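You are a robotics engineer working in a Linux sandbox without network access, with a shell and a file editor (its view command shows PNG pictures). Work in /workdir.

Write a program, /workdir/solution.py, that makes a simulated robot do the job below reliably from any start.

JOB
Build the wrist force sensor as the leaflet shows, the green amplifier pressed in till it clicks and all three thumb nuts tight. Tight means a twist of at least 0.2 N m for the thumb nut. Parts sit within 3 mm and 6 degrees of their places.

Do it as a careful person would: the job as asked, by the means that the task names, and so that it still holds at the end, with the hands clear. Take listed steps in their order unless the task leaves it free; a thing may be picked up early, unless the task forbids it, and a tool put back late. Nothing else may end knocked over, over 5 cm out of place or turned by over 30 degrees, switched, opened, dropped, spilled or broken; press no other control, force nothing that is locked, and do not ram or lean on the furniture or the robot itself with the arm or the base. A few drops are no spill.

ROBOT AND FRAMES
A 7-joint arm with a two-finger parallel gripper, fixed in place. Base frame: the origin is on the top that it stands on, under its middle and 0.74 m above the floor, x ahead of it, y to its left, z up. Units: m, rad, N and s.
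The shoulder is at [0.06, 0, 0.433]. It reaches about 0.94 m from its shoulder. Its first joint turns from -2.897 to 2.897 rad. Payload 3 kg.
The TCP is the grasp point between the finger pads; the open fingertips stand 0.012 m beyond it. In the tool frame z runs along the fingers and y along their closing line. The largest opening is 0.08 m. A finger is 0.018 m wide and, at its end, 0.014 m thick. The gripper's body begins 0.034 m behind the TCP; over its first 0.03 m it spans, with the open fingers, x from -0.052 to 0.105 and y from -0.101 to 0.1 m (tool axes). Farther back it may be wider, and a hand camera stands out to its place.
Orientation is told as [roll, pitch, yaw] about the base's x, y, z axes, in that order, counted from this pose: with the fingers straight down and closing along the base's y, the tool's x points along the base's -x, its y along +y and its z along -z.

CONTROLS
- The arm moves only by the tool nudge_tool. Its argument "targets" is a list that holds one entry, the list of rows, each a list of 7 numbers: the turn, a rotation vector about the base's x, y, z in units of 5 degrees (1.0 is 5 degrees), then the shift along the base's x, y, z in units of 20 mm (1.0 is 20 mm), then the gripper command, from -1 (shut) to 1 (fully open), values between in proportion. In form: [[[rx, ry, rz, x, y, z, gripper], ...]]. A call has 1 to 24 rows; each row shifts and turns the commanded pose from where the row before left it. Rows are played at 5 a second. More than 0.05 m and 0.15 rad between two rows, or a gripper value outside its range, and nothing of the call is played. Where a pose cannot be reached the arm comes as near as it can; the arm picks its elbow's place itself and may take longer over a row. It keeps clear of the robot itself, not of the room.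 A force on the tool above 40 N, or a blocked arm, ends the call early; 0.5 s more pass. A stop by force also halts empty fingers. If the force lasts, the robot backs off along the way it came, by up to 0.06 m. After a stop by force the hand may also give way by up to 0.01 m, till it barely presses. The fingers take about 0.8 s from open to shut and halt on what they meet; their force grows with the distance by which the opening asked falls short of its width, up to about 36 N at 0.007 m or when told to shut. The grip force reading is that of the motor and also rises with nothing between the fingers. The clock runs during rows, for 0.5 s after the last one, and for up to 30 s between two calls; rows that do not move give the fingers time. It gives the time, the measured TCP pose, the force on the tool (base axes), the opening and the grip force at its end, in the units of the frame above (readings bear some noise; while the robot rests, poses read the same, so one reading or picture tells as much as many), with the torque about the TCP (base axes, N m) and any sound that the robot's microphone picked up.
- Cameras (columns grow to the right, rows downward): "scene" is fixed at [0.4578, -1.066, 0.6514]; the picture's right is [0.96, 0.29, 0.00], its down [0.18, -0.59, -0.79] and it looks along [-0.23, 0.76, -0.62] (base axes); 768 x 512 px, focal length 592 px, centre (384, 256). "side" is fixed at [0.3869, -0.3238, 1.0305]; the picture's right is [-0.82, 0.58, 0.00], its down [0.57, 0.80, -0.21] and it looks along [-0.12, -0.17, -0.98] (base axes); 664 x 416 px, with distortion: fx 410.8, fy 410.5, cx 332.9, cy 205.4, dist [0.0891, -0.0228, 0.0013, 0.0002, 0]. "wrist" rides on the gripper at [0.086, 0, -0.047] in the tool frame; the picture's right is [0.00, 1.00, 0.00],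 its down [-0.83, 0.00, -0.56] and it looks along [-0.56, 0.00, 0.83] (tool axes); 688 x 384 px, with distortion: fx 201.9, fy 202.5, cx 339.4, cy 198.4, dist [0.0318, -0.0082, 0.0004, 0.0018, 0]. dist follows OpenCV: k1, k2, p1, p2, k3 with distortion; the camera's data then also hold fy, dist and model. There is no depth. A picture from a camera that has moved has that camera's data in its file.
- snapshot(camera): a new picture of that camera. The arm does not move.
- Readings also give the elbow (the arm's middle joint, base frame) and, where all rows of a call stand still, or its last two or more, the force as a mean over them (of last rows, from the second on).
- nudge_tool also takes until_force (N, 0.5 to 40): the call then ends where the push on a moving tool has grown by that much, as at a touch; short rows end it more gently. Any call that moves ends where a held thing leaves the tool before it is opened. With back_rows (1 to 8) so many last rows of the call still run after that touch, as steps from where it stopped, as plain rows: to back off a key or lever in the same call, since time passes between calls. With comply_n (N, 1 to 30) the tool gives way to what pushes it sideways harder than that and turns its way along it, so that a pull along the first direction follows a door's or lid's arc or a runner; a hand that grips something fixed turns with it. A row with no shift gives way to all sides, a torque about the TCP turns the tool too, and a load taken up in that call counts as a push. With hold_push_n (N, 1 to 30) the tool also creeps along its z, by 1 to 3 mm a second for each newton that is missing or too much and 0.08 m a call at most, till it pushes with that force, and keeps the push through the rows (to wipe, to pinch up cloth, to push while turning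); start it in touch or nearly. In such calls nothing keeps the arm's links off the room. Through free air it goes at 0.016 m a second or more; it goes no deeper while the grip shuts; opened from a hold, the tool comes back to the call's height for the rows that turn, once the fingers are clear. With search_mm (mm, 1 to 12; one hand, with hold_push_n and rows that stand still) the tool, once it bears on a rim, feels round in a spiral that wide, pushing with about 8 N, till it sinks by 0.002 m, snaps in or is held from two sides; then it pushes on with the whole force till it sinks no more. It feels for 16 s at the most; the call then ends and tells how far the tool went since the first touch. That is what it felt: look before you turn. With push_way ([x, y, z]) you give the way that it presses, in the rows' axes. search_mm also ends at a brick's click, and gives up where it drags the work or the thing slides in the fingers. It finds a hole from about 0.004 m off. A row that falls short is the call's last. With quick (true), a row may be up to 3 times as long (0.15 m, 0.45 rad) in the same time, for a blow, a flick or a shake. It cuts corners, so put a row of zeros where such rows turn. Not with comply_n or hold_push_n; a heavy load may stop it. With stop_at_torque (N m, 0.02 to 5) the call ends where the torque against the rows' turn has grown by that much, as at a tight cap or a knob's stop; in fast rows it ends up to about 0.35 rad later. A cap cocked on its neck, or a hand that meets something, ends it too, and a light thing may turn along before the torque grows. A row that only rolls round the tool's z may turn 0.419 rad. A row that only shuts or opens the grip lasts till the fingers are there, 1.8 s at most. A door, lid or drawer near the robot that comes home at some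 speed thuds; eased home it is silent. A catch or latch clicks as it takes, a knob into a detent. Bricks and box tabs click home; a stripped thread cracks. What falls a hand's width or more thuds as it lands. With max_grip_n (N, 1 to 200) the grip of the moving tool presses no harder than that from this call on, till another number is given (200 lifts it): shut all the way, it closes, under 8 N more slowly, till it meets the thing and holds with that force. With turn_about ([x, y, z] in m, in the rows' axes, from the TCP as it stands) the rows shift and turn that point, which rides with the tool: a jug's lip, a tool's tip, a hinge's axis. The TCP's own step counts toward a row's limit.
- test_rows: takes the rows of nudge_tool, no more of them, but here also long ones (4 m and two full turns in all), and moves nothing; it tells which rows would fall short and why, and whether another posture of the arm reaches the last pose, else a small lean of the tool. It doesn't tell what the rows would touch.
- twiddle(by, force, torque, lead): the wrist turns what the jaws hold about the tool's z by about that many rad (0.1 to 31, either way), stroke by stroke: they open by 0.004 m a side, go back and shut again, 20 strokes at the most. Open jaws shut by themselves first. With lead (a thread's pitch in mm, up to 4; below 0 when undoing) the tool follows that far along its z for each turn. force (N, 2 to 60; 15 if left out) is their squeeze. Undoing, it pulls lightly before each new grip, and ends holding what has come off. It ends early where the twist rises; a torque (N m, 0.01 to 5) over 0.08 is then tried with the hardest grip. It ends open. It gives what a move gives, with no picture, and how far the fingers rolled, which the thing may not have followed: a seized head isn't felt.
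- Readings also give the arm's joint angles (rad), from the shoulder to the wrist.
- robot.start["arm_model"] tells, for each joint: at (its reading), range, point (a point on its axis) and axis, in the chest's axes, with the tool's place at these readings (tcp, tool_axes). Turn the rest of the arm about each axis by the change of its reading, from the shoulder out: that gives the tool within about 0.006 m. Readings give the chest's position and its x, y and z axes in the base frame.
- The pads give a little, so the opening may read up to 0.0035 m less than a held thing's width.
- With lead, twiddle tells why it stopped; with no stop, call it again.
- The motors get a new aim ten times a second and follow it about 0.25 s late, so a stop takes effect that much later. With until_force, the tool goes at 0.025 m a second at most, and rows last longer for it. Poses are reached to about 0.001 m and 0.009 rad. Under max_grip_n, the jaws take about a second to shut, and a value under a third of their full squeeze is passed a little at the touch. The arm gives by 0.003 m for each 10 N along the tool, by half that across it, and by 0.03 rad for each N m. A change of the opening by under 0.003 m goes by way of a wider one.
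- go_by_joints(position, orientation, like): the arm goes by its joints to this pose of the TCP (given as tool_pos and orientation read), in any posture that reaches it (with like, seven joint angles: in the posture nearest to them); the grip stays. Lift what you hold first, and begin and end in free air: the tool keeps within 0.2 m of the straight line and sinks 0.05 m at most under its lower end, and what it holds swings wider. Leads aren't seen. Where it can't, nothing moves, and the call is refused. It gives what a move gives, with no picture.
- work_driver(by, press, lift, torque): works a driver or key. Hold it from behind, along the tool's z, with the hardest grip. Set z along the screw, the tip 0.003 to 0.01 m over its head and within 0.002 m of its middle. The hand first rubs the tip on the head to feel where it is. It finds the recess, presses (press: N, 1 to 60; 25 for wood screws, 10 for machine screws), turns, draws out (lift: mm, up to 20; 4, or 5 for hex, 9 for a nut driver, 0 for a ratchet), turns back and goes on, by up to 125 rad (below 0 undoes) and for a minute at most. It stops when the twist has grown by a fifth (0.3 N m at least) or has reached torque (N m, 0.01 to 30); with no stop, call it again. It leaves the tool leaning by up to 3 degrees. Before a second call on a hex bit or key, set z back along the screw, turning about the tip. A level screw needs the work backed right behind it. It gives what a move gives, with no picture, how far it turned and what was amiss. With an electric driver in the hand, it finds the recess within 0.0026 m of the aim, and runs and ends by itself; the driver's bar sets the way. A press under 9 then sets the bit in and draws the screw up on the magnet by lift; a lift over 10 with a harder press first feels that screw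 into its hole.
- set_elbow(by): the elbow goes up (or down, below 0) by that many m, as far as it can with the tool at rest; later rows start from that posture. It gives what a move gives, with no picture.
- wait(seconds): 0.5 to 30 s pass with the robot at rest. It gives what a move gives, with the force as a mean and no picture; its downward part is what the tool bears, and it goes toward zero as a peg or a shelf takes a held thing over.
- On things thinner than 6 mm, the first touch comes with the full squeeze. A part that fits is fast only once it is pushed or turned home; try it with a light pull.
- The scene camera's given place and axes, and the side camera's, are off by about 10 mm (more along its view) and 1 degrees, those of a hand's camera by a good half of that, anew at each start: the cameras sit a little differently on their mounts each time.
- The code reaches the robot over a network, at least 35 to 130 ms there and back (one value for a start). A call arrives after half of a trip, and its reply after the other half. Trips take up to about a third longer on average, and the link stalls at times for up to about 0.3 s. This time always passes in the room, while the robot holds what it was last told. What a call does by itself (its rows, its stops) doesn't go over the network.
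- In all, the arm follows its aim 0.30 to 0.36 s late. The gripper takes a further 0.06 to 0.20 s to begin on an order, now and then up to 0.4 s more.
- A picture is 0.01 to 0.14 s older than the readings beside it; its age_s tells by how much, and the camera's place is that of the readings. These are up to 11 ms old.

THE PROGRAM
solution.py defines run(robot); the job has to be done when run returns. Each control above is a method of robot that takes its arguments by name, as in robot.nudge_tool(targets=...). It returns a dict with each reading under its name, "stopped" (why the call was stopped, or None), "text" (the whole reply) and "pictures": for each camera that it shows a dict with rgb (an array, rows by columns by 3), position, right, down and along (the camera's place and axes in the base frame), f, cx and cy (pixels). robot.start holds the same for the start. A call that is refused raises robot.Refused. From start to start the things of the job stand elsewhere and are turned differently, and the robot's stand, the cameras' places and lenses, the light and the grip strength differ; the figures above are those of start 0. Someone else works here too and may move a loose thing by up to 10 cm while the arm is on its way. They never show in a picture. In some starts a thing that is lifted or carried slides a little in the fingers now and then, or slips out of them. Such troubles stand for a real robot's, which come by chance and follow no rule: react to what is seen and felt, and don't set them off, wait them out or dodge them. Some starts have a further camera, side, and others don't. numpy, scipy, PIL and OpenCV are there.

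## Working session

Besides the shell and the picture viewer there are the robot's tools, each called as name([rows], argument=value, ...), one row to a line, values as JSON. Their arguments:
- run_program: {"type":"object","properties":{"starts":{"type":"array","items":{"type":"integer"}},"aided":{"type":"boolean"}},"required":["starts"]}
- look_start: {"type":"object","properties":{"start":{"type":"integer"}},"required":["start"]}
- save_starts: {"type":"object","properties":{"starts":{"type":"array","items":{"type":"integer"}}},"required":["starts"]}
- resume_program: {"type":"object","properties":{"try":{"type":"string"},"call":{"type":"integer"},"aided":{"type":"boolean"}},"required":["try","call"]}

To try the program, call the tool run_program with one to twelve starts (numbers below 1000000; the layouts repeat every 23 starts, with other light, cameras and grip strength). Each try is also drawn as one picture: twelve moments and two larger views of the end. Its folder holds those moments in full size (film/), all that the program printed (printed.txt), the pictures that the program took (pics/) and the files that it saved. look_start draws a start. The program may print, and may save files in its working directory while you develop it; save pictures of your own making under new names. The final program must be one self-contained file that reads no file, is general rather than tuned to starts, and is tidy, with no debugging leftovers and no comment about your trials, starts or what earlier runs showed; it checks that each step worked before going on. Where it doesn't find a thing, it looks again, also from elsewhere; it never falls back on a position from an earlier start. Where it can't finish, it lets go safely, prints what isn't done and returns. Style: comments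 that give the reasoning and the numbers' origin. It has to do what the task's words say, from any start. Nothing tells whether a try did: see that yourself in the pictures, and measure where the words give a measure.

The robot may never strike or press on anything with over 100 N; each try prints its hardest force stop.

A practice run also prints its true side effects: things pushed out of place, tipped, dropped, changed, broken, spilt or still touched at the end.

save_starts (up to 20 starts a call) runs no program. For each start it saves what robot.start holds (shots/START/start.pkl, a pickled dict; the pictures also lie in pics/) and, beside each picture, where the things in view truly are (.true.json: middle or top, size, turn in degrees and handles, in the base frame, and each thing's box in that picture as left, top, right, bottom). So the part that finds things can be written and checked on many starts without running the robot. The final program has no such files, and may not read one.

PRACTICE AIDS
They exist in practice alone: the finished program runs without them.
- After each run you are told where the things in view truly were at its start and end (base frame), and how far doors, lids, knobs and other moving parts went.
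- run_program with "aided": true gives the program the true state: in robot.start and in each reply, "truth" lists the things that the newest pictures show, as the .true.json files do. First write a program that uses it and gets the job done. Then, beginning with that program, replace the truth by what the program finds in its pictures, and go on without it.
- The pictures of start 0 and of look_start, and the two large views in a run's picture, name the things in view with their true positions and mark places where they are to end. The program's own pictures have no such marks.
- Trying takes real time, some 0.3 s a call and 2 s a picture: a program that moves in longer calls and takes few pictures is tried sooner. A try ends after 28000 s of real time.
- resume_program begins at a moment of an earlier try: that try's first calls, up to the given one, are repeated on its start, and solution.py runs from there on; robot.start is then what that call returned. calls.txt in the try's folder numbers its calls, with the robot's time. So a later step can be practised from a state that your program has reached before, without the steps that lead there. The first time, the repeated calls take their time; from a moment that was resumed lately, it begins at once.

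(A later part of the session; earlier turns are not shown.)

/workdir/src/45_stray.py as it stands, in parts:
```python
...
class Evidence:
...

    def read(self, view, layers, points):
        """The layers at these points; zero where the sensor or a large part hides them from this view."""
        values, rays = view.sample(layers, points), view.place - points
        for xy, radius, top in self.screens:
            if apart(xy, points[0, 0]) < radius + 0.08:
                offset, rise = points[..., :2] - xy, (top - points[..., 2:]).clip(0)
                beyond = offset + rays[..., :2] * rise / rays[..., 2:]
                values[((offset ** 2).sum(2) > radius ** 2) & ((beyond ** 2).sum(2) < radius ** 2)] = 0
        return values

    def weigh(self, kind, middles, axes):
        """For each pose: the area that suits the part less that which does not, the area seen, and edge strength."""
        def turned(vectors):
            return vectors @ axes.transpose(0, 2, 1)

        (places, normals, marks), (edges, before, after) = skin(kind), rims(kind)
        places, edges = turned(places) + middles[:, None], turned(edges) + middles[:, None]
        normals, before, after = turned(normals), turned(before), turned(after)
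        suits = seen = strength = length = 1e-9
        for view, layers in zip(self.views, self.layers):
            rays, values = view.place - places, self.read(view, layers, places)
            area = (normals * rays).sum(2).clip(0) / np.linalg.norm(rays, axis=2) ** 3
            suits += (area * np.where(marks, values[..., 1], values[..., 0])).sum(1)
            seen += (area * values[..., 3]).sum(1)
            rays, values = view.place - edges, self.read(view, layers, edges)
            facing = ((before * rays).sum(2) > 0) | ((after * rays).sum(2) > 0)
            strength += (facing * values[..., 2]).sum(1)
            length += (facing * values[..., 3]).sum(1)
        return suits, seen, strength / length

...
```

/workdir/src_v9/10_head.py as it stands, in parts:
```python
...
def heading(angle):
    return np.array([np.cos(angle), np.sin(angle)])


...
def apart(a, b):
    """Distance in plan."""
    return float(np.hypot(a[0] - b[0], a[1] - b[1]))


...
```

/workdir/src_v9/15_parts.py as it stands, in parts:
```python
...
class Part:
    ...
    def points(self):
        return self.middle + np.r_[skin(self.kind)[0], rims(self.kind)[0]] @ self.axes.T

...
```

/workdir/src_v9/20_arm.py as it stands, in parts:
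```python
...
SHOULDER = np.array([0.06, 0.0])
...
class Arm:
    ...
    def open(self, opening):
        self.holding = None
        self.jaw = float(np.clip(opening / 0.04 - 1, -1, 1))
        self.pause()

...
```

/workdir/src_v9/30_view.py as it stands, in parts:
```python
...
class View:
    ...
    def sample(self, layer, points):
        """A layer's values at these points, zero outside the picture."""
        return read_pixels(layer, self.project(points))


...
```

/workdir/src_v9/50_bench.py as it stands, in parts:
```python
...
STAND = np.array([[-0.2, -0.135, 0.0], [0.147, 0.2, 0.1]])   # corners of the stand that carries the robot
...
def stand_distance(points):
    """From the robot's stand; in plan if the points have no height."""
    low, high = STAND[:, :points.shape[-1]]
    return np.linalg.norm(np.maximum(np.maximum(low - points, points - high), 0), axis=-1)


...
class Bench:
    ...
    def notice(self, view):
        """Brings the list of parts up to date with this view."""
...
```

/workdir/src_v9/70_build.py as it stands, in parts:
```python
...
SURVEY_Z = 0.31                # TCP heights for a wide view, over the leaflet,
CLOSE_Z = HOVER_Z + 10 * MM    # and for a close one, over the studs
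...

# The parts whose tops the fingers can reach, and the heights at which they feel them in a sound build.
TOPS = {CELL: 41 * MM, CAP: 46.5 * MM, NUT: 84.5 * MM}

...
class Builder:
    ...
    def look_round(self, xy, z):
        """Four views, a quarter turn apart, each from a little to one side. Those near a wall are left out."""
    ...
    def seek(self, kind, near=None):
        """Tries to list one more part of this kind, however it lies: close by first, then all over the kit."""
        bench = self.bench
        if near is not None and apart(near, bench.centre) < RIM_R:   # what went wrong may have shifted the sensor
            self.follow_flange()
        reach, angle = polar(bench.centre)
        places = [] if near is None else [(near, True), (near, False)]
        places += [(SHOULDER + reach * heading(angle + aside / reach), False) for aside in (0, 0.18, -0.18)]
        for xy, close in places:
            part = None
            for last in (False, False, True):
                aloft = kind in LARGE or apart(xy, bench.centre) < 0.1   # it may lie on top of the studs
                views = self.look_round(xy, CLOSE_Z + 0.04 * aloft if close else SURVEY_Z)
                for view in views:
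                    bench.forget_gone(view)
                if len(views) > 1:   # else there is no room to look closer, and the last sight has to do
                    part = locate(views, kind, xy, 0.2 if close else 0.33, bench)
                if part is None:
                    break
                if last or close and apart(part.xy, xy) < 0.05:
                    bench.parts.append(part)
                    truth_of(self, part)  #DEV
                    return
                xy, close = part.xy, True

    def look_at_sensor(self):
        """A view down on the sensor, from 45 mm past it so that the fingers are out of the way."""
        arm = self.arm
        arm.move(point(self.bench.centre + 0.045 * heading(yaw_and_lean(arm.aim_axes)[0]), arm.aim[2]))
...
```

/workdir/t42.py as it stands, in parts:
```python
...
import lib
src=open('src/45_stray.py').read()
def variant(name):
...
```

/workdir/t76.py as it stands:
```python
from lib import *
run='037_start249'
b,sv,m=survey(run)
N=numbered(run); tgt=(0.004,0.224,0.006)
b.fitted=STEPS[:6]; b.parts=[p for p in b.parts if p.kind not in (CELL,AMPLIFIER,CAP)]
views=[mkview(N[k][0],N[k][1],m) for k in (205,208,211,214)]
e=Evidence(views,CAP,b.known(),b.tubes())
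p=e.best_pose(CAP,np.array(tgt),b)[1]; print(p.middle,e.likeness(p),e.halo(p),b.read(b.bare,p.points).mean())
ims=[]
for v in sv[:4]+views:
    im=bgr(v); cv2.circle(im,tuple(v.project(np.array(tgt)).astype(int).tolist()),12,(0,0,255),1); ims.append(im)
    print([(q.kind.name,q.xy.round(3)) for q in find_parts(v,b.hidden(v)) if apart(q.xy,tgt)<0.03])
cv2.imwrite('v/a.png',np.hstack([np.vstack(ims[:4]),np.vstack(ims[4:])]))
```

View /workdir/v/a.png

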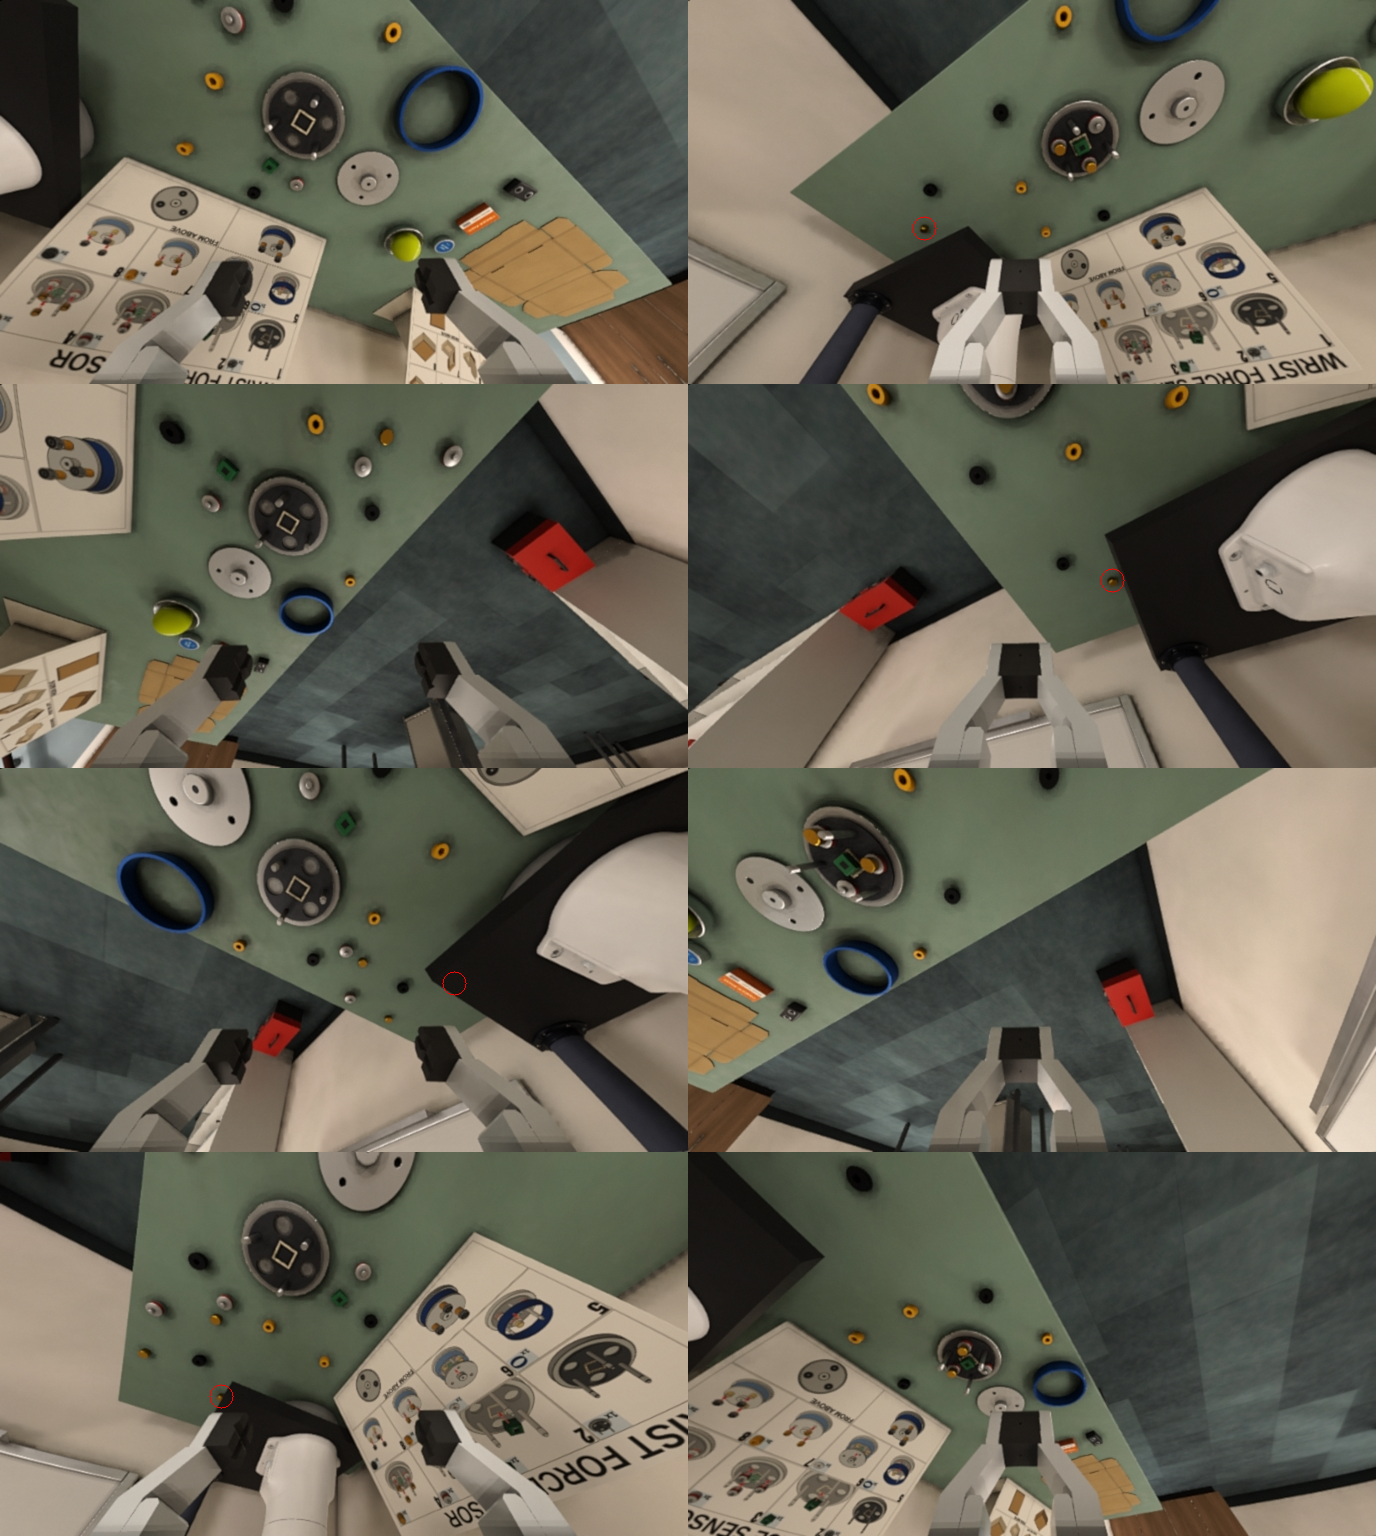

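```bash
cd /workdir && python - <<'E'
s=open('src/45_stray.py').read()
old=s[s.index("    def read(self, view"):s.index("    def weigh(")]
new='''    def read(self, view, layers, points):
        """The layers at these points; zero where the sensor, a large part or the robot's stand hides them."""
        def crossing(z):
            return points[..., :2] + rays[..., :2] * (z - points[..., 2:]).clip(0) / rays[..., 2:]

        values, rays = view.sample(layers, points), view.place - points
        for xy, radius, top in self.screens:
            if apart(xy, points[0, 0]) < radius + 0.08:
                outside = ((points[..., :2] - xy) ** 2).sum(2) > radius ** 2
                values[outside & (((crossing(top) - xy) ** 2).sum(2) < radius ** 2)] = 0
        if stand_distance(points[0, 0, :2]) < 0.12:
            values[stand_distance(crossing(STAND[1, 2])) == 0] = 0
        return values

'''
s=s.replace(old,new); open('src/45_stray.py','w').write(s)
s=open('src/70_build.py').read()
s=s.replace('''        places += [(SHOULDER + reach * heading(angle + aside / reach), False) for aside in (0, 0.18, -0.18)]
        for xy, close in places:
''','''        places += [(SHOULDER + (reach + out) * heading(angle + aside / reach), False) for out, aside in LOOKOUTS]
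        wide = []
        for xy, close in places:
''')
s=s.replace('''                views = self.look_round(xy, CLOSE_Z + 0.04 * aloft if close else SURVEY_Z)
''','''                views = self.look_round(xy, CLOSE_Z + 0.04 * aloft if close else SURVEY_Z)
                wide += [] if close else views
''')
s=s.replace('''                xy, close = part.xy, True

''','''                xy, close = part.xy, True
        for view in wide:   # a part that stands upright can be told even in a single view
            bench.notice(view)

''')
s=s.replace('''
# The parts whose tops''','''
# Where to look for a part from: places about a view's half width apart, outward and sideways from the sensor.
LOOKOUTS = ((0, 0), (0, 0.18), (0, -0.18), (-0.08, 0.38), (-0.08, -0.38), (0.2, 0))

# The parts whose tops''')
open('src/70_build.py','w').write(s)
E
python t76.py | head -1; grep -E "RES (twist|tightened)" runs/037_start246/out.txt | cut -c1-90; python - <<'E'
import re,glob
for r in glob.glob('/workdir/runs/03[47]*/out.txt'):
    big=[]
    for l in open(r):
        m=re.search(r' F \[([^\]]*)\]',l)
        if m:
            f=sum(float(x)**2 for x in m.group(1).split(','))**.5
            if f>16: big.append((l.split()[0],round(f)))
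    print(r[14:27],big[:14])
E
```

```text
[0.00174669 0.22438215 0.00578548] 0.6088953978301522 0.0 0.019617638
RES twist 0.23 True -0.15 56.0 ([-108.0, 26.0, 122.0], [([0.235, -0.394], 90.0)])
RES twist 0.35 False 0.19 -6.0 ([-110.0, 26.0, 122.0], [([0.235, -0.394], 90.0)])
RES twist 0.35 False 0.31 -69.0 ([-112.0, 26.0, 122.0], [([0.235, -0.394], 90.0)])
RES tightened 0 0 1211.1 ([-112.0, 26.0, 122.0], [([0.235, -0.394], 90.0)])
RES twist 0.23 False 0.06 -3.0 ([-112.0, -27.0, 122.0], [([0.235, -0.394], 90.0)])
RES twist 0.23 True -0.18 -40.0 ([-112.0, -55.0, 122.0], [([0.235, -0.394], 90.0)])
RES twist 0.35 False -0.07 -103.0 ([-112.0, -91.0, 122.0], [([0.235, -0.394], 90.0)])
RES twist 0.35 False -0.03 -165.0 ([-112.0, -94.0, 122.0], [([0.235, -0.394], 90.0)])
RES tightened 1 1 1249.5 ([-112.0, -94.0, 122.0], [([0.235, -0.394], 90.0)])
RES twist 0.23 False 0.0 -7.0 ([-112.0, -94.0, 59.0], [([0.235, -0.394], 90.0)])
RES twist 0.23 True -0.05 -68.0 ([-112.0, -94.0, 9.0], [([0.235, -0.394], 90.0)])
RES twist 0.35 False 0.02 -130.0 ([-112.0, -94.0, -4.0], [([0.235, -0.394], 90.0)])
RES twist 0.35 True -0.07 -141.0 ([-112.0, -94.0, -5.0], [([0.235, -0.394], 90.0)])
RES tightened 2 1 1290.5 ([-112.0, -94.0, -5.0], [([0.235, -0.394], 90.0)])
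RES twist 0.23 True -0.1 52.0 ([-112.0, -94.0, -5.0], [([0.235, -0.394], 90.0)])
RES twist 0.35 False 0.2 -10.0 ([-112.0, -94.0, -5.0], [([0.235, -0.394], 90.0)])
RES twist 0.35 False 0.16 -74.0 ([-112.0, -94.0, -5.0], [([0.235, -0.394], 90.0)])
RES tightened 0 0 1321.8 ([-112.0, -94.0, -5.0], [([0.235, -0.394], 90.0)])
RES twist 0.23 True -0.14 33.0 ([-112.0, -102.0, -5.0], [([0.235, -0.394], 90.0)])
RES twist 0.35 False 0.14 -29.0 ([-112.0, -125.0, -5.0], [([0.235, -0.394], 90.0)])
RES twist 0.35 True -0.11 -53.0 ([-112.0, -125.0, -5.0], [([0.235, -0.394], 90.0)])
RES tightened 1 0 1352.4 ([-112.0, -125.0, -5.0], [([0.235, -0.394], 90.0)])
RES twist 0.23 True -0.17 36.0 ([-112.0, -125.0, -8.0], [([0.235, -0.394], 90.0)])
RES twist 0.35 False 0.06 -26.0 ([-112.0, -125.0, -21.0], [([0.235, -0.394], 90.0)])
RES twist 0.35 True -0.07 -70.0 ([-112.0, -125.0, -23.0], [([0.235, -0.394], 90.0)])
RES tightened 2 0 1382.4 ([-112.0, -125.0, -22.0], [([0.235, -0.394], 90.0)])
RES twist 0.23 True -0.12 52.0 ([-112.0, -125.0, -22.0], [([0.235, -0.394], 90.0)])
RES twist 0.35 False 0.21 -11.0 ([-112.0, -125.0, -21.0], [([0.235, -0.394], 90.0)])
RES twist 0.35 True 0.0 -40.0 ([-112.0, -125.0, -21.0], [([0.235, -0.394], 90.0)])
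RES tightened 0 0 1410.5 ([-112.0, -125.0, -21.0], [([0.235, -0.394], 90.0)])
RES twist 0.23 True -0.08 58.0 ([-112.0, -125.0, -21.0], [([0.235, -0.394], 90.0)])
RES twist 0.35 False 0.28 -4.0 ([-112.0, -135.0, -21.0], [([0.235, -0.394], 90.0)])
RES twist 0.35 True 0.0 -4.0 ([-112.0, -135.0, -21.0], [([0.235, -0.394], 90.0)])
RES tightened 1 0 1434.4 ([-112.0, -135.0, -21.0], [([0.235, -0.394], 90.0)])
RES twist 0.23 True -0.17 53.0 ([-112.0, -135.0, -22.0], [([0.235, -0.394], 90.0)])
RES twist 0.35 False -0.02 -10.0 ([-112.0, -135.0, -27.0], [([0.235, -0.394], 90.0)])
RES twist 0.35 False 0.11 -73.0 ([-112.0, -135.0, -29.0], [([0.235, -0.394], 90.0)])
RES tightened 2 0 1463.0 ([-112.0, -135.0, -29.0], [([0.235, -0.394], 90.0)])
034_start2/ou []
037_start243/ []
034_start9/ou []
037_start249/ []
037_start246/ []
034_start4/ou []
034_start18/o []
```

```bash
cd /workdir && sh final.sh; cp solution.py final_v3.py; rm -rf src_v10; cp -r src src_v10; OMP_NUM_THREADS=1 nohup nice python t40.py all > e2.txt 2>&1 &
```

```text
1934 lines []
```

run_program(starts=[272,254,255,256,257,258,259,260,261,262,263,264])

```text
start 272: the program ran to its end; ended at 1256 s after 702 calls; force stops 0; side effects: none; picture: runs/038_start272/film.png
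truly, at the start (base frame, m): load cell middle [0.442, 0.119, 0.013], turned 21.0 degrees; load cap middle [0.051, 0.395, 0.006], turned -148.0 degrees; preload bush middle [0.245, 0.071, 0.008], turned -97.0 degrees; load cell middle [0.261, 0.289, 0.013], turned 15.0 degrees; load cap middle [0.215, 0.295, 0.006], turned -74.0 degrees; preload bush middle [0.439, 0.397, 0.008], turned -163.0 degrees; load cell middle [0.179, 0.388, 0.013], turned -1.0 degrees; load cap middle [0.004, 0.224, 0.006], turned -71.0 degrees; preload bush middle [0.259, 0.207, 0.008], turned -20.0 degrees; housing ring middle [0.562, 0.365, 0.015], turned -10.0 degrees; tool plate middle [0.556, 0.204, 0.011], turned -101.0 degrees; amplifier module middle [0.382, 0.125, 0.008], turned -103.0 degrees; thumb nut middle [0.305, 0.345, 0.008], turned 118.0 degrees; thumb nut middle [0.099, 0.296, 0.008], turned 135.0 degrees; thumb nut middle [0.379, 0.051, 0.008], turned -107.0 degrees; force sensor leaflet middle [0.374, -0.093, 0.133], turned -177.0 degrees
truly, at the end (base frame, m): load cell middle [0.363, 0.253, 0.028], turned 20.0 degrees; load cap middle [0.395, 0.197, 0.04], turned 166.0 degrees; preload bush middle [0.43, 0.213, 0.061], turned -101.0 degrees; load cell middle [0.395, 0.197, 0.028], turned 30.0 degrees; load cap middle [0.363, 0.253, 0.04], turned -104.0 degrees; preload bush middle [0.358, 0.214, 0.061], turned -165.0 degrees; load cell middle [0.428, 0.253, 0.028], turned 4.0 degrees; load cap middle [0.428, 0.253, 0.04], turned -71.0 degrees; preload bush middle [0.394, 0.277, 0.06], turned 8.0 degrees; housing ring middle [0.395, 0.235, 0.031], turned -12.0 degrees; tool plate middle [0.395, 0.235, 0.057], turned -60.0 degrees; amplifier module middle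 [0.395, 0.235, 0.03], turned -90.0 degrees; thumb nut middle [0.395, 0.277, 0.076], turned -82.0 degrees; thumb nut middle [0.431, 0.213, 0.076], turned 139.0 degrees; thumb nut middle [0.359, 0.214, 0.076], turned 60.0 degrees; sensor flange middle [0.395, 0.235, 0.039], turned 180.0 degrees

start 254: the program ran to its end; ended at 1630 s after 895 calls; force stops 0; side effects: none; picture: runs/038_start254/film.png
truly, at the start (base frame, m): load cell middle [0.069, -0.466, 0.013], turned 131.0 degrees; load cap middle [0.374, -0.488, 0.006], turned 167.0 degrees; preload bush middle [0.091, -0.239, 0.008], turned 160.0 degrees; load cell middle [0.168, -0.288, 0.013], turned -89.0 degrees; load cap middle [0.368, -0.353, 0.006], turned -90.0 degrees; preload bush middle [0.395, -0.305, 0.008], turned 157.0 degrees; load cell middle [0.336, -0.252, 0.013], turned 56.0 degrees; load cap middle [0.323, -0.099, 0.006], turned 138.0 degrees; preload bush middle [0.261, -0.09, 0.008], turned 166.0 degrees; housing ring middle [0.313, -0.593, 0.015], turned 76.0 degrees; tool plate middle [0.143, -0.569, 0.011], turned 175.0 degrees; amplifier module middle [0.267, -0.23, 0.008], turned 17.0 degrees; thumb nut middle [0.151, -0.208, 0.008], turned -142.0 degrees; thumb nut middle [0.355, -0.419, 0.008], turned -135.0 degrees; thumb nut middle [0.209, -0.174, 0.008], turned 60.0 degrees; sensor flange middle [0.235, -0.395, 0.039], turned 90.0 degrees
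truly, at the end (base frame, m): load cell middle [0.25, -0.428, 0.028], turned -140.0 degrees; load cap middle [0.196, -0.393, 0.04], turned 149.0 degrees; preload bush middle [0.215, -0.356, 0.06], turned 154.0 degrees; load cell middle [0.254, -0.363, 0.028], turned -93.0 degrees; load cap middle [0.254, -0.363, 0.04], turned -93.0 degrees; preload bush middle [0.276, -0.396, 0.06], turned 154.0 degrees; load cell middle [0.196, -0.393, 0.028], turned 17.0 degrees; load cap middle [0.251, -0.428, 0.04], turned 133.0 degrees; preload bush middle [0.21, -0.429, 0.061], turned 31.0 degrees; housing ring middle [0.233, -0.395, 0.031], turned 73.0 degrees; tool plate middle [0.232, -0.394, 0.057], turned -153.0 degrees; amplifier module middle [0.234, -0.394, 0.03], turned -3.0 degrees; thumb nut middle [0.214, -0.357, 0.076], turned 123.0 degrees; thumb nut middle [0.276, -0.396, 0.076], turned 10.0 degrees; thumb nut middle [0.211, -0.43, 0.077], turned -137.0 degrees; sensor flange middle [0.234, -0.394, 0.039], turned 87.0 degrees

start 255: the program ran to its end; ended at 1795 s after 975 calls; force stops 0; side effects: none; picture: runs/038_start255/film.png
truly, at the start (base frame, m): load cell middle [0.273, 0.11, 0.013], turned -50.0 degrees; load cap middle [0.237, 0.361, 0.006], turned 81.0 degrees; preload bush middle [0.284, 0.185, 0.008], turned -168.0 degrees; load cell middle [0.234, 0.29, 0.013], turned 97.0 degrees; load cap middle [0.356, 0.394, 0.006], turned 29.0 degrees; preload bush middle [0.437, 0.363, 0.008], turned 87.0 degrees; load cell middle [0.289, 0.302, 0.013], turned 107.0 degrees; load cap middle [0.139, 0.253, 0.006], turned -48.0 degrees; preload bush middle [0.335, 0.142, 0.008], turned -2.0 degrees; housing ring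 middle [0.566, 0.356, 0.015], turned -13.0 degrees; tool plate middle [0.553, 0.18, 0.011], turned -172.0 degrees; amplifier module middle [0.385, 0.06, 0.008], turned -165.0 degrees; thumb nut middle [0.423, 0.112, 0.008], turned -170.0 degrees; thumb nut middle [0.074, 0.381, 0.008], turned 87.0 degrees; thumb nut middle [0.311, 0.377, 0.008], turned 176.0 degrees; force sensor leaflet middle [0.363, -0.126, 0.133], turned 170.0 degrees
truly, at the end (base frame, m): load cell middle [0.427, 0.253, 0.028], turned -15.0 degrees; load cap middle [0.394, 0.198, 0.04], turned -75.0 degrees; preload bush middle [0.358, 0.214, 0.061], turned -128.0 degrees; load cell middle [0.395, 0.197, 0.028], turned -70.0 degrees; load cap middle [0.361, 0.254, 0.04], turned 29.0 degrees; preload bush middle [0.431, 0.215, 0.06], turned 115.0 degrees; load cell middle [0.362, 0.254, 0.028], turned 109.0 degrees; load cap middle [0.427, 0.254, 0.04], turned 67.0 degrees; preload bush middle [0.395, 0.277, 0.061], turned -3.0 degrees; housing ring middle [0.395, 0.234, 0.031], turned -14.0 degrees; tool plate middle [0.395, 0.236, 0.057], turned 180.0 degrees; amplifier module middle [0.394, 0.235, 0.03], turned -180.0 degrees; thumb nut middle [0.395, 0.277, 0.076], turned 68.0 degrees; thumb nut middle [0.431, 0.214, 0.076], turned 61.0 degrees; thumb nut middle [0.358, 0.214, 0.076], turned -161.0 degrees; sensor flange middle [0.394, 0.235, 0.039], turned 180.0 degrees

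start 256: the program ran to its end; ended at 1377 s after 759 calls; force stops 0; side effects: none; picture: runs/038_start256/film.png
truly, at the start (base frame, m): load cell middle [0.351, -0.314, 0.013], turned -174.0 degrees; load cap middle [0.329, -0.031, 0.006], turned -112.0 degrees; preload bush middle [0.355, -0.434, 0.008], turned 113.0 degrees; load cell middle [0.226, -0.191, 0.013], turned 28.0 degrees; load cap middle [0.375, -0.482, 0.006], turned 21.0 degrees; preload bush middle [0.297, -0.234, 0.008], turned -31.0 degrees; load cell middle [0.325, -0.168, 0.013], turned -86.0 degrees; load cap middle [0.196, -0.25, 0.006], turned -165.0 degrees; preload bush middle [0.164, -0.173, 0.008], turned 32.0 degrees; housing ring middle [0.345, -0.605, 0.015], turned 179.0 degrees; tool plate middle [0.169, -0.555, 0.011], turned 89.0 degrees; amplifier module middle [0.089, -0.408, 0.008], turned -2.0 degrees; thumb nut middle [0.425, -0.237, 0.008], turned -18.0 degrees; thumb nut middle [0.374, -0.142, 0.008], turned 149.0 degrees; thumb nut middle [0.288, -0.285, 0.008], turned -42.0 degrees; sensor flange middle [0.235, -0.395, 0.039], turned 90.0 degrees
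truly, at the end (base frame, m): load cell middle [0.254, -0.362, 0.028], turned -176.0 degrees; load cap middle [0.253, -0.427, 0.04], turned -112.0 degrees; preload bush middle [0.277, -0.396, 0.061], turned -11.0 degrees; load cell middle [0.197, -0.395, 0.028], turned 27.0 degrees; load cap middle [0.196, -0.396, 0.04], turned 17.0 degrees; preload bush middle [0.215, -0.359, 0.061], turned -45.0 degrees; load cell middle [0.253, -0.428, 0.028], turned -79.0 degrees; load cap middle [0.253, -0.362, 0.04], turned -165.0 degrees; preload bush middle [0.214, -0.431, 0.06], turned 32.0 degrees; housing ring middle [0.234, -0.396, 0.031], turned 144.0 degrees; tool plate middle [0.236, -0.396, 0.057], turned 89.0 degrees; thumb nut middle [0.214, -0.359, 0.076], turned 25.0 degrees; thumb nut middle [0.213, -0.432, 0.076], turned 115.0 degrees; thumb nut middle [0.277, -0.396, 0.076], turned -102.0 degrees; sensor flange middle [0.235, -0.395, 0.039], turned 89.0 degrees; tennis ball middle [0.149, -0.718, 0.037], turned 99.0 degrees

start 257: the program ran to its end; ended at 1465 s after 829 calls; force stops 0; side effects: none; picture: runs/038_start257/film.png
truly, at the start (base frame, m): load cell middle [0.565, -0.369, 0.013], turned -72.0 degrees; load cap middle [0.37, -0.392, 0.006], turned -38.0 degrees; preload bush middle [0.31, -0.396, 0.008], turned -136.0 degrees; load cell middle [0.654, -0.264, 0.013], turned -162.0 degrees; load cap middle [0.542, -0.425, 0.006], turned 21.0 degrees; preload bush middle [0.559, -0.272, 0.008], turned 134.0 degrees; load cell middle [0.574, -0.173, 0.013], turned -52.0 degrees; load cap middle [0.363, -0.455, 0.006], turned -12.0 degrees; preload bush middle [0.466, -0.249, 0.008], turned -62.0 degrees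; housing ring middle [0.188, -0.38, 0.015], turned 30.0 degrees; tool plate middle [0.192, -0.199, 0.011], turned 14.0 degrees; amplifier module middle [0.318, -0.165, 0.008], turned -51.0 degrees; thumb nut middle [0.451, -0.306, 0.008], turned 6.0 degrees; thumb nut middle [0.497, -0.431, 0.008], turned -61.0 degrees; thumb nut middle [0.418, -0.135, 0.008], turned 94.0 degrees; sensor flange middle [0.355, -0.285, 0.039], turned 0.0 degrees
truly, at the end (base frame, m): load cell middle [0.388, -0.304, 0.028], turned -74.0 degrees; load cap middle [0.389, -0.304, 0.04], turned -23.0 degrees; preload bush middle [0.391, -0.264, 0.061], turned -133.0 degrees; load cell middle [0.322, -0.303, 0.028], turned 169.0 degrees; load cap middle [0.322, -0.304, 0.04], turned -28.0 degrees; preload bush middle [0.318, -0.265, 0.06], turned 123.0 degrees; load cell middle [0.355, -0.247, 0.028], turned -50.0 degrees; load cap middle [0.355, -0.247, 0.04], turned -13.0 degrees; preload bush middle [0.355, -0.327, 0.061], turned -30.0 degrees; housing ring middle [0.354, -0.285, 0.031], turned 28.0 degrees; tool plate middle [0.354, -0.286, 0.057], turned 0.0 degrees; amplifier module middle [0.355, -0.285, 0.03], turned -90.0 degrees; thumb nut middle [0.354, -0.327, 0.076], turned -159.0 degrees; thumb nut middle [0.318, -0.264, 0.076], turned -82.0 degrees; thumb nut middle [0.391, -0.264, 0.076], turned 123.0 degrees; sensor flange middle [0.355, -0.285, 0.039], turned 0.0 degrees

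start 258: the program ran to its end; ended at 1410 s after 764 calls; force stops 0; side effects: none; picture: runs/038_start258/film.png
truly, at the start (base frame, m): load cell middle [0.084, -0.347, 0.013], turned 106.0 degrees; load cap middle [0.341, -0.141, 0.006], turned -76.0 degrees; preload bush middle [0.348, -0.243, 0.008], turned 169.0 degrees; load cell middle [0.179, -0.24, 0.013], turned 143.0 degrees; load cap middle [0.412, -0.147, 0.006], turned -165.0 degrees; preload bush middle [0.273, -0.292, 0.008], turned -108.0 degrees; load cell middle [0.289, -0.035, 0.013], turned 44.0 degrees; load cap middle [0.405, -0.202, 0.006], turned -68.0 degrees; preload bush middle [0.065, -0.254, 0.008], turned -90.0 degrees; housing ring middle [0.333, -0.542, 0.015], turned 89.0 degrees; tool plate middle [0.129, -0.558, 0.011], turned -5.0 degrees; amplifier module middle [0.134, -0.309, 0.008], turned 50.0 degrees; thumb nut middle [0.359, -0.397, 0.008], turned -134.0 degrees; thumb nut middle [0.241, -0.205, 0.008], turned -59.0 degrees; thumb nut middle [0.37, -0.307, 0.008], turned 158.0 degrees; sensor flange middle [0.235, -0.395, 0.039], turned 90.0 degrees
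truly, at the end (base frame, m): load cell middle [0.254, -0.363, 0.028], turned 106.0 degrees; load cap middle [0.197, -0.396, 0.04], turned -59.0 degrees; preload bush middle [0.215, -0.358, 0.06], turned 160.0 degrees; load cell middle [0.197, -0.396, 0.028], turned 172.0 degrees; load cap middle [0.253, -0.429, 0.04], turned -137.0 degrees; preload bush middle [0.277, -0.395, 0.06], turned -34.0 degrees; load cell middle [0.254, -0.429, 0.028], turned 45.0 degrees; load cap middle [0.254, -0.363, 0.04], turned -68.0 degrees; preload bush middle [0.213, -0.43, 0.061], turned -93.0 degrees; housing ring middle [0.234, -0.396, 0.031], turned 87.0 degrees; tool plate middle [0.235, -0.395, 0.057], turned -31.0 degrees; amplifier module middle [0.235, -0.395, 0.03], turned 90.0 degrees; thumb nut middle [0.277, -0.395, 0.076], turned 17.0 degrees; thumb nut middle [0.214, -0.359, 0.076], turned 165.0 degrees; thumb nut middle [0.214, -0.431, 0.076], turned -55.0 degrees; sensor flange middle [0.235, -0.395, 0.039], turned 90.0 degrees

start 259: the program ran to its end; ended at 1460 s after 762 calls; force stops 0; side effects: none; picture: runs/038_start259/film.png
truly, at the start (base frame, m): load cell middle [0.409, 0.354, 0.013], turned 7.0 degrees; load cap middle [0.151, 0.326, 0.006], turned 126.0 degrees; preload bush middle [0.338, 0.321, 0.008], turned 154.0 degrees; load cell middle [0.183, 0.19, 0.013], turned -5.0 degrees; load cap middle [0.279, 0.209, 0.006], turned -37.0 degrees; preload bush middle [0.172, 0.285, 0.008], turned 4.0 degrees; load cell middle [0.098, 0.31, 0.013], turned -81.0 degrees; load cap middle [0.354, 0.071, 0.006], turned 140.0 degrees; preload bush middle [0.449, 0.308, 0.008], turned 126.0 degrees; housing ring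 middle [0.59, 0.307, 0.015], turned 163.0 degrees; tool plate middle [0.562, 0.138, 0.011], turned -164.0 degrees; amplifier module middle [0.549, 0.034, 0.008], turned -176.0 degrees; thumb nut middle [0.438, 0.056, 0.008], turned 172.0 degrees; thumb nut middle [0.29, 0.132, 0.008], turned -140.0 degrees; thumb nut middle [0.285, 0.27, 0.008], turned 129.0 degrees; sensor flange middle [0.395, 0.185, 0.039], turned 180.0 degrees
truly, at the end (base frame, m): load cell middle [0.361, 0.203, 0.028], turned 10.0 degrees; load cap middle [0.426, 0.203, 0.04], turned 80.0 degrees; preload bush middle [0.358, 0.165, 0.061], turned -61.0 degrees; load cell middle [0.395, 0.147, 0.028], turned -170.0 degrees; load cap middle [0.362, 0.204, 0.04], turned -8.0 degrees; preload bush middle [0.431, 0.165, 0.06], turned 63.0 degrees; load cell middle [0.427, 0.203, 0.028], turned -159.0 degrees; load cap middle [0.395, 0.147, 0.04], turned 110.0 degrees; preload bush middle [0.395, 0.226, 0.061], turned 7.0 degrees; housing ring middle [0.396, 0.184, 0.031], turned 163.0 degrees; tool plate middle [0.395, 0.185, 0.057], turned 179.0 degrees; amplifier module middle [0.395, 0.185, 0.03], turned 180.0 degrees; thumb nut middle [0.358, 0.164, 0.076], turned -165.0 degrees; thumb nut middle [0.395, 0.227, 0.076], turned -113.0 degrees; thumb nut middle [0.431, 0.164, 0.076], turned 8.0 degrees; sensor flange middle [0.395, 0.185, 0.039], turned 180.0 degrees

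start 260: the program ran to its end; ended at 1322 s after 722 calls; force stops 0; side effects: none; picture: runs/038_start260/film.png
truly, at the start (base frame, m): load cell middle [0.278, -0.154, 0.013], turned -52.0 degrees; load cap middle [0.085, -0.433, 0.006], turned 40.0 degrees; preload bush middle [0.134, -0.427, 0.008], turned -39.0 degrees; load cell middle [0.401, -0.437, 0.013], turned -29.0 degrees; load cap middle [0.226, -0.153, 0.006], turned 71.0 degrees; preload bush middle [0.372, -0.087, 0.008], turned -17.0 degrees; load cell middle [0.225, -0.284, 0.013], turned -83.0 degrees; load cap middle [0.326, -0.462, 0.006], turned 2.0 degrees; preload bush middle [0.173, -0.187, 0.008], turned 117.0 degrees; housing ring middle [0.314, -0.577, 0.015], turned 90.0 degrees; tool plate middle [0.156, -0.553, 0.011], turned 85.0 degrees; amplifier module middle [0.373, -0.339, 0.008], turned 79.0 degrees; thumb nut middle [0.281, -0.261, 0.008], turned -146.0 degrees; thumb nut middle [0.366, -0.255, 0.008], turned -65.0 degrees; thumb nut middle [0.118, -0.372, 0.008], turned -7.0 degrees; sensor flange middle [0.235, -0.395, 0.039], turned 90.0 degrees
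truly, at the end (base frame, m): load cell middle [0.253, -0.426, 0.028], turned -50.0 degrees; load cap middle [0.196, -0.393, 0.04], turned 41.0 degrees; preload bush middle [0.277, -0.395, 0.061], turned -9.0 degrees; load cell middle [0.197, -0.393, 0.028], turned -39.0 degrees; load cap middle [0.253, -0.426, 0.04], turned 176.0 degrees; preload bush middle [0.215, -0.431, 0.06], turned -19.0 degrees; load cell middle [0.253, -0.361, 0.028], turned -70.0 degrees; load cap middle [0.253, -0.361, 0.04], turned -28.0 degrees; preload bush middle [0.215, -0.358, 0.061], turned 131.0 degrees; housing ring middle [0.235, -0.395, 0.031], turned 89.0 degrees; tool plate middle [0.236, -0.394, 0.057], turned 90.0 degrees; amplifier module middle [0.235, -0.394, 0.03], turned 90.0 degrees; thumb nut middle [0.214, -0.358, 0.076], turned -136.0 degrees; thumb nut middle [0.214, -0.431, 0.076], turned -120.0 degrees; thumb nut middle [0.277, -0.394, 0.076], turned -127.0 degrees; sensor flange middle [0.235, -0.394, 0.039], turned 90.0 degrees

start 261: the program ran to its end; ended at 1266 s after 685 calls; force stops 0; side effects: none; picture: runs/038_start261/film.png
truly, at the start (base frame, m): load cell middle [0.189, -0.227, 0.013], turned 10.0 degrees; load cap middle [0.343, -0.336, 0.006], turned 36.0 degrees; preload bush middle [0.122, -0.249, 0.008], turned 135.0 degrees; load cell middle [0.384, -0.245, 0.013], turned -2.0 degrees; load cap middle [0.345, -0.457, 0.006], turned -8.0 degrees; preload bush middle [0.417, -0.377, 0.008], turned -147.0 degrees; load cell middle [0.334, -0.169, 0.013], turned 34.0 degrees; load cap middle [0.294, -0.099, 0.006], turned -67.0 degrees; preload bush middle [0.141, -0.331, 0.008], turned 163.0 degrees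; housing ring middle [0.346, -0.572, 0.015], turned 86.0 degrees; tool plate middle [0.115, -0.56, 0.011], turned -34.0 degrees; amplifier module middle [0.251, -0.561, 0.008], turned 89.0 degrees; thumb nut middle [0.39, -0.307, 0.008], turned -112.0 degrees; thumb nut middle [0.355, -0.399, 0.008], turned 16.0 degrees; thumb nut middle [0.378, -0.022, 0.008], turned -123.0 degrees; sensor flange middle [0.235, -0.395, 0.039], turned 90.0 degrees
truly, at the end (base frame, m): load cell middle [0.254, -0.361, 0.028], turned -6.0 degrees; load cap middle [0.254, -0.362, 0.04], turned 21.0 degrees; preload bush middle [0.215, -0.431, 0.06], turned 131.0 degrees; load cell middle [0.197, -0.394, 0.028], turned 12.0 degrees; load cap middle [0.197, -0.394, 0.04], turned -24.0 degrees; preload bush middle [0.215, -0.358, 0.061], turned -149.0 degrees; load cell middle [0.254, -0.427, 0.028], turned 34.0 degrees; load cap middle [0.254, -0.427, 0.04], turned -67.0 degrees; preload bush middle [0.277, -0.394, 0.061], turned -119.0 degrees; housing ring middle [0.235, -0.395, 0.031], turned 83.0 degrees; tool plate middle [0.235, -0.395, 0.057], turned -30.0 degrees; amplifier module middle [0.235, -0.395, 0.03], turned 90.0 degrees; thumb nut middle [0.214, -0.358, 0.076], turned -107.0 degrees; thumb nut middle [0.277, -0.395, 0.076], turned -164.0 degrees; thumb nut middle [0.214, -0.431, 0.076], turned 172.0 degrees; sensor flange middle [0.235, -0.395, 0.039], turned 90.0 degrees

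start 262: the program ran to its end; ended at 1363 s after 759 calls; force stops 0; side effects: none; picture: runs/038_start262/film.png
truly, at the start (base frame, m): load cell middle [0.486, -0.362, 0.013], turned -166.0 degrees; load cap middle [0.58, -0.444, 0.006], turned 37.0 degrees; preload bush middle [0.506, -0.461, 0.008], turned 56.0 degrees; load cell middle [0.588, -0.346, 0.013], turned -94.0 degrees; load cap middle [0.505, -0.226, 0.006], turned 171.0 degrees; preload bush middle [0.438, -0.389, 0.008], turned -86.0 degrees; load cell middle [0.359, -0.426, 0.013], turned 51.0 degrees; load cap middle [0.393, -0.182, 0.006], turned 153.0 degrees; preload bush middle [0.45, -0.19, 0.008], turned -11.0 degrees; housing ring middle [0.174, -0.378, 0.015], turned -11.0 degrees; tool plate middle [0.178, -0.217, 0.011], turned -75.0 degrees; amplifier module middle [0.32, -0.092, 0.008], turned 74.0 degrees; thumb nut middle [0.693, -0.307, 0.008], turned 133.0 degrees; thumb nut middle [0.497, -0.102, 0.008], turned 179.0 degrees; thumb nut middle [0.64, -0.38, 0.008], turned -161.0 degrees; force sensor leaflet middle [0.448, 0.054, 0.133], turned -2.0 degrees
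truly, at the end (base frame, m): load cell middle [0.356, -0.247, 0.028], turned -165.0 degrees; load cap middle [0.323, -0.304, 0.04], turned 37.0 degrees; preload bush middle [0.319, -0.265, 0.06], turned 53.0 degrees; load cell middle [0.323, -0.304, 0.028], turned -103.0 degrees; load cap middle [0.356, -0.248, 0.04], turned 172.0 degrees; preload bush middle [0.355, -0.327, 0.061], turned -147.0 degrees; load cell middle [0.388, -0.304, 0.028], turned 50.0 degrees; load cap middle [0.388, -0.305, 0.04], turned -162.0 degrees; preload bush middle [0.391, -0.265, 0.061], turned 6.0 degrees; housing ring middle [0.355, -0.284, 0.031], turned -12.0 degrees; tool plate middle [0.356, -0.285, 0.057], turned -120.0 degrees; amplifier module middle [0.355, -0.285, 0.03], turned 90.0 degrees; thumb nut middle [0.319, -0.264, 0.076], turned 110.0 degrees; thumb nut middle [0.355, -0.327, 0.076], turned 68.0 degrees; thumb nut middle [0.391, -0.264, 0.076], turned -137.0 degrees; sensor flange middle [0.355, -0.285, 0.039], turned 0.0 degrees

start 263: the program ran to its end; ended at 1299 s after 723 calls; force stops 0; side effects: none; picture: runs/038_start263/film.png
truly, at the start (base frame, m): load cell middle [0.086, -0.188, 0.013], turned 99.0 degrees; load cap middle [0.296, -0.282, 0.006], turned 5.0 degrees; preload bush middle [0.38, -0.293, 0.008], turned -156.0 degrees; load cell middle [0.367, -0.386, 0.013], turned 25.0 degrees; load cap middle [0.055, -0.309, 0.006], turned -163.0 degrees; preload bush middle [0.211, -0.202, 0.008], turned -7.0 degrees; load cell middle [0.34, -0.438, 0.013], turned -128.0 degrees; load cap middle [0.333, -0.321, 0.006], turned 4.0 degrees; preload bush middle [0.124, -0.238, 0.008], turned 145.0 degrees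; housing ring middle [0.352, -0.548, 0.015], turned 84.0 degrees; tool plate middle [0.114, -0.636, 0.011], turned 100.0 degrees; amplifier module middle [0.138, -0.355, 0.008], turned 109.0 degrees; thumb nut middle [0.285, -0.188, 0.008], turned 60.0 degrees; thumb nut middle [0.295, -0.127, 0.008], turned -8.0 degrees; thumb nut middle [0.21, -0.281, 0.008], turned 70.0 degrees; sensor flange middle [0.235, -0.395, 0.039], turned 90.0 degrees
truly, at the end (base frame, m): load cell middle [0.253, -0.427, 0.028], turned 100.0 degrees; load cap middle [0.197, -0.394, 0.04], turned -25.0 degrees; preload bush middle [0.277, -0.395, 0.061], turned -159.0 degrees; load cell middle [0.197, -0.394, 0.028], turned 10.0 degrees; preload bush middle [0.215, -0.431, 0.06], turned -42.0 degrees; load cell middle [0.254, -0.362, 0.028], turned -161.0 degrees; load cap middle [0.255, -0.362, 0.04], turned -12.0 degrees; preload bush middle [0.215, -0.358, 0.061], turned 139.0 degrees; housing ring middle [0.236, -0.395, 0.031], turned 80.0 degrees; tool plate middle [0.235, -0.395, 0.057], turned 89.0 degrees; amplifier module middle [0.235, -0.395, 0.03], turned 89.0 degrees; thumb nut middle [0.214, -0.358, 0.076], turned 71.0 degrees; thumb nut middle [0.213, -0.431, 0.076], turned -59.0 degrees; thumb nut middle [0.277, -0.395, 0.076], turned 112.0 degrees; sensor flange middle [0.235, -0.395, 0.039], turned 90.0 degrees; tennis ball middle [0.262, -0.7, 0.037], turned 85.0 degrees

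start 264: the program ran to its end; ended at 1316 s after 760 calls; force stops 0; side effects: none; picture: runs/038_start264/film.png
truly, at the start (base frame, m): load cell middle [0.225, -0.172, 0.013], turned -53.0 degrees; load cap middle [0.099, -0.193, 0.006], turned -13.0 degrees; preload bush middle [0.3, -0.12, 0.008], turned 134.0 degrees; load cell middle [0.347, -0.423, 0.013], turned -168.0 degrees; load cap middle [0.215, -0.235, 0.006], turned 133.0 degrees; preload bush middle [0.115, -0.233, 0.008], turned 152.0 degrees; load cell middle [0.402, -0.432, 0.013], turned 19.0 degrees; load cap middle [0.175, -0.493, 0.006], turned -157.0 degrees; preload bush middle [0.245, -0.278, 0.008], turned -92.0 degrees; housing ring middle [0.338, -0.575, 0.015], turned 89.0 degrees; tool plate middle [0.179, -0.605, 0.011], turned 96.0 degrees; amplifier module middle [0.138, -0.418, 0.008], turned -55.0 degrees; thumb nut middle [0.086, -0.417, 0.008], turned -8.0 degrees; thumb nut middle [0.362, -0.277, 0.008], turned 26.0 degrees; thumb nut middle [0.297, -0.24, 0.008], turned 101.0 degrees; sensor flange middle [0.235, -0.395, 0.039], turned 90.0 degrees
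truly, at the end (base frame, m): load cell middle [0.254, -0.427, 0.028], turned -109.0 degrees; load cap middle [0.253, -0.427, 0.04], turned -13.0 degrees; preload bush middle [0.215, -0.43, 0.06], turned 128.0 degrees; load cell middle [0.254, -0.361, 0.028], turned -137.0 degrees; load cap middle [0.198, -0.395, 0.04], turned 133.0 degrees; preload bush middle [0.215, -0.357, 0.061], turned -147.0 degrees; load cell middle [0.198, -0.394, 0.028], turned 5.0 degrees; load cap middle [0.255, -0.361, 0.04], turned -158.0 degrees; preload bush middle [0.278, -0.394, 0.061], turned -137.0 degrees; housing ring middle [0.237, -0.395, 0.031], turned 91.0 degrees; tool plate middle [0.236, -0.394, 0.057], turned 90.0 degrees; amplifier module middle [0.235, -0.394, 0.03], turned -91.0 degrees; thumb nut middle [0.277, -0.395, 0.076], turned -149.0 degrees; thumb nut middle [0.214, -0.43, 0.076], turned -5.0 degrees; thumb nut middle [0.215, -0.358, 0.076], turned 142.0 degrees; sensor flange middle [0.235, -0.394, 0.039], turned 89.0 degrees
```

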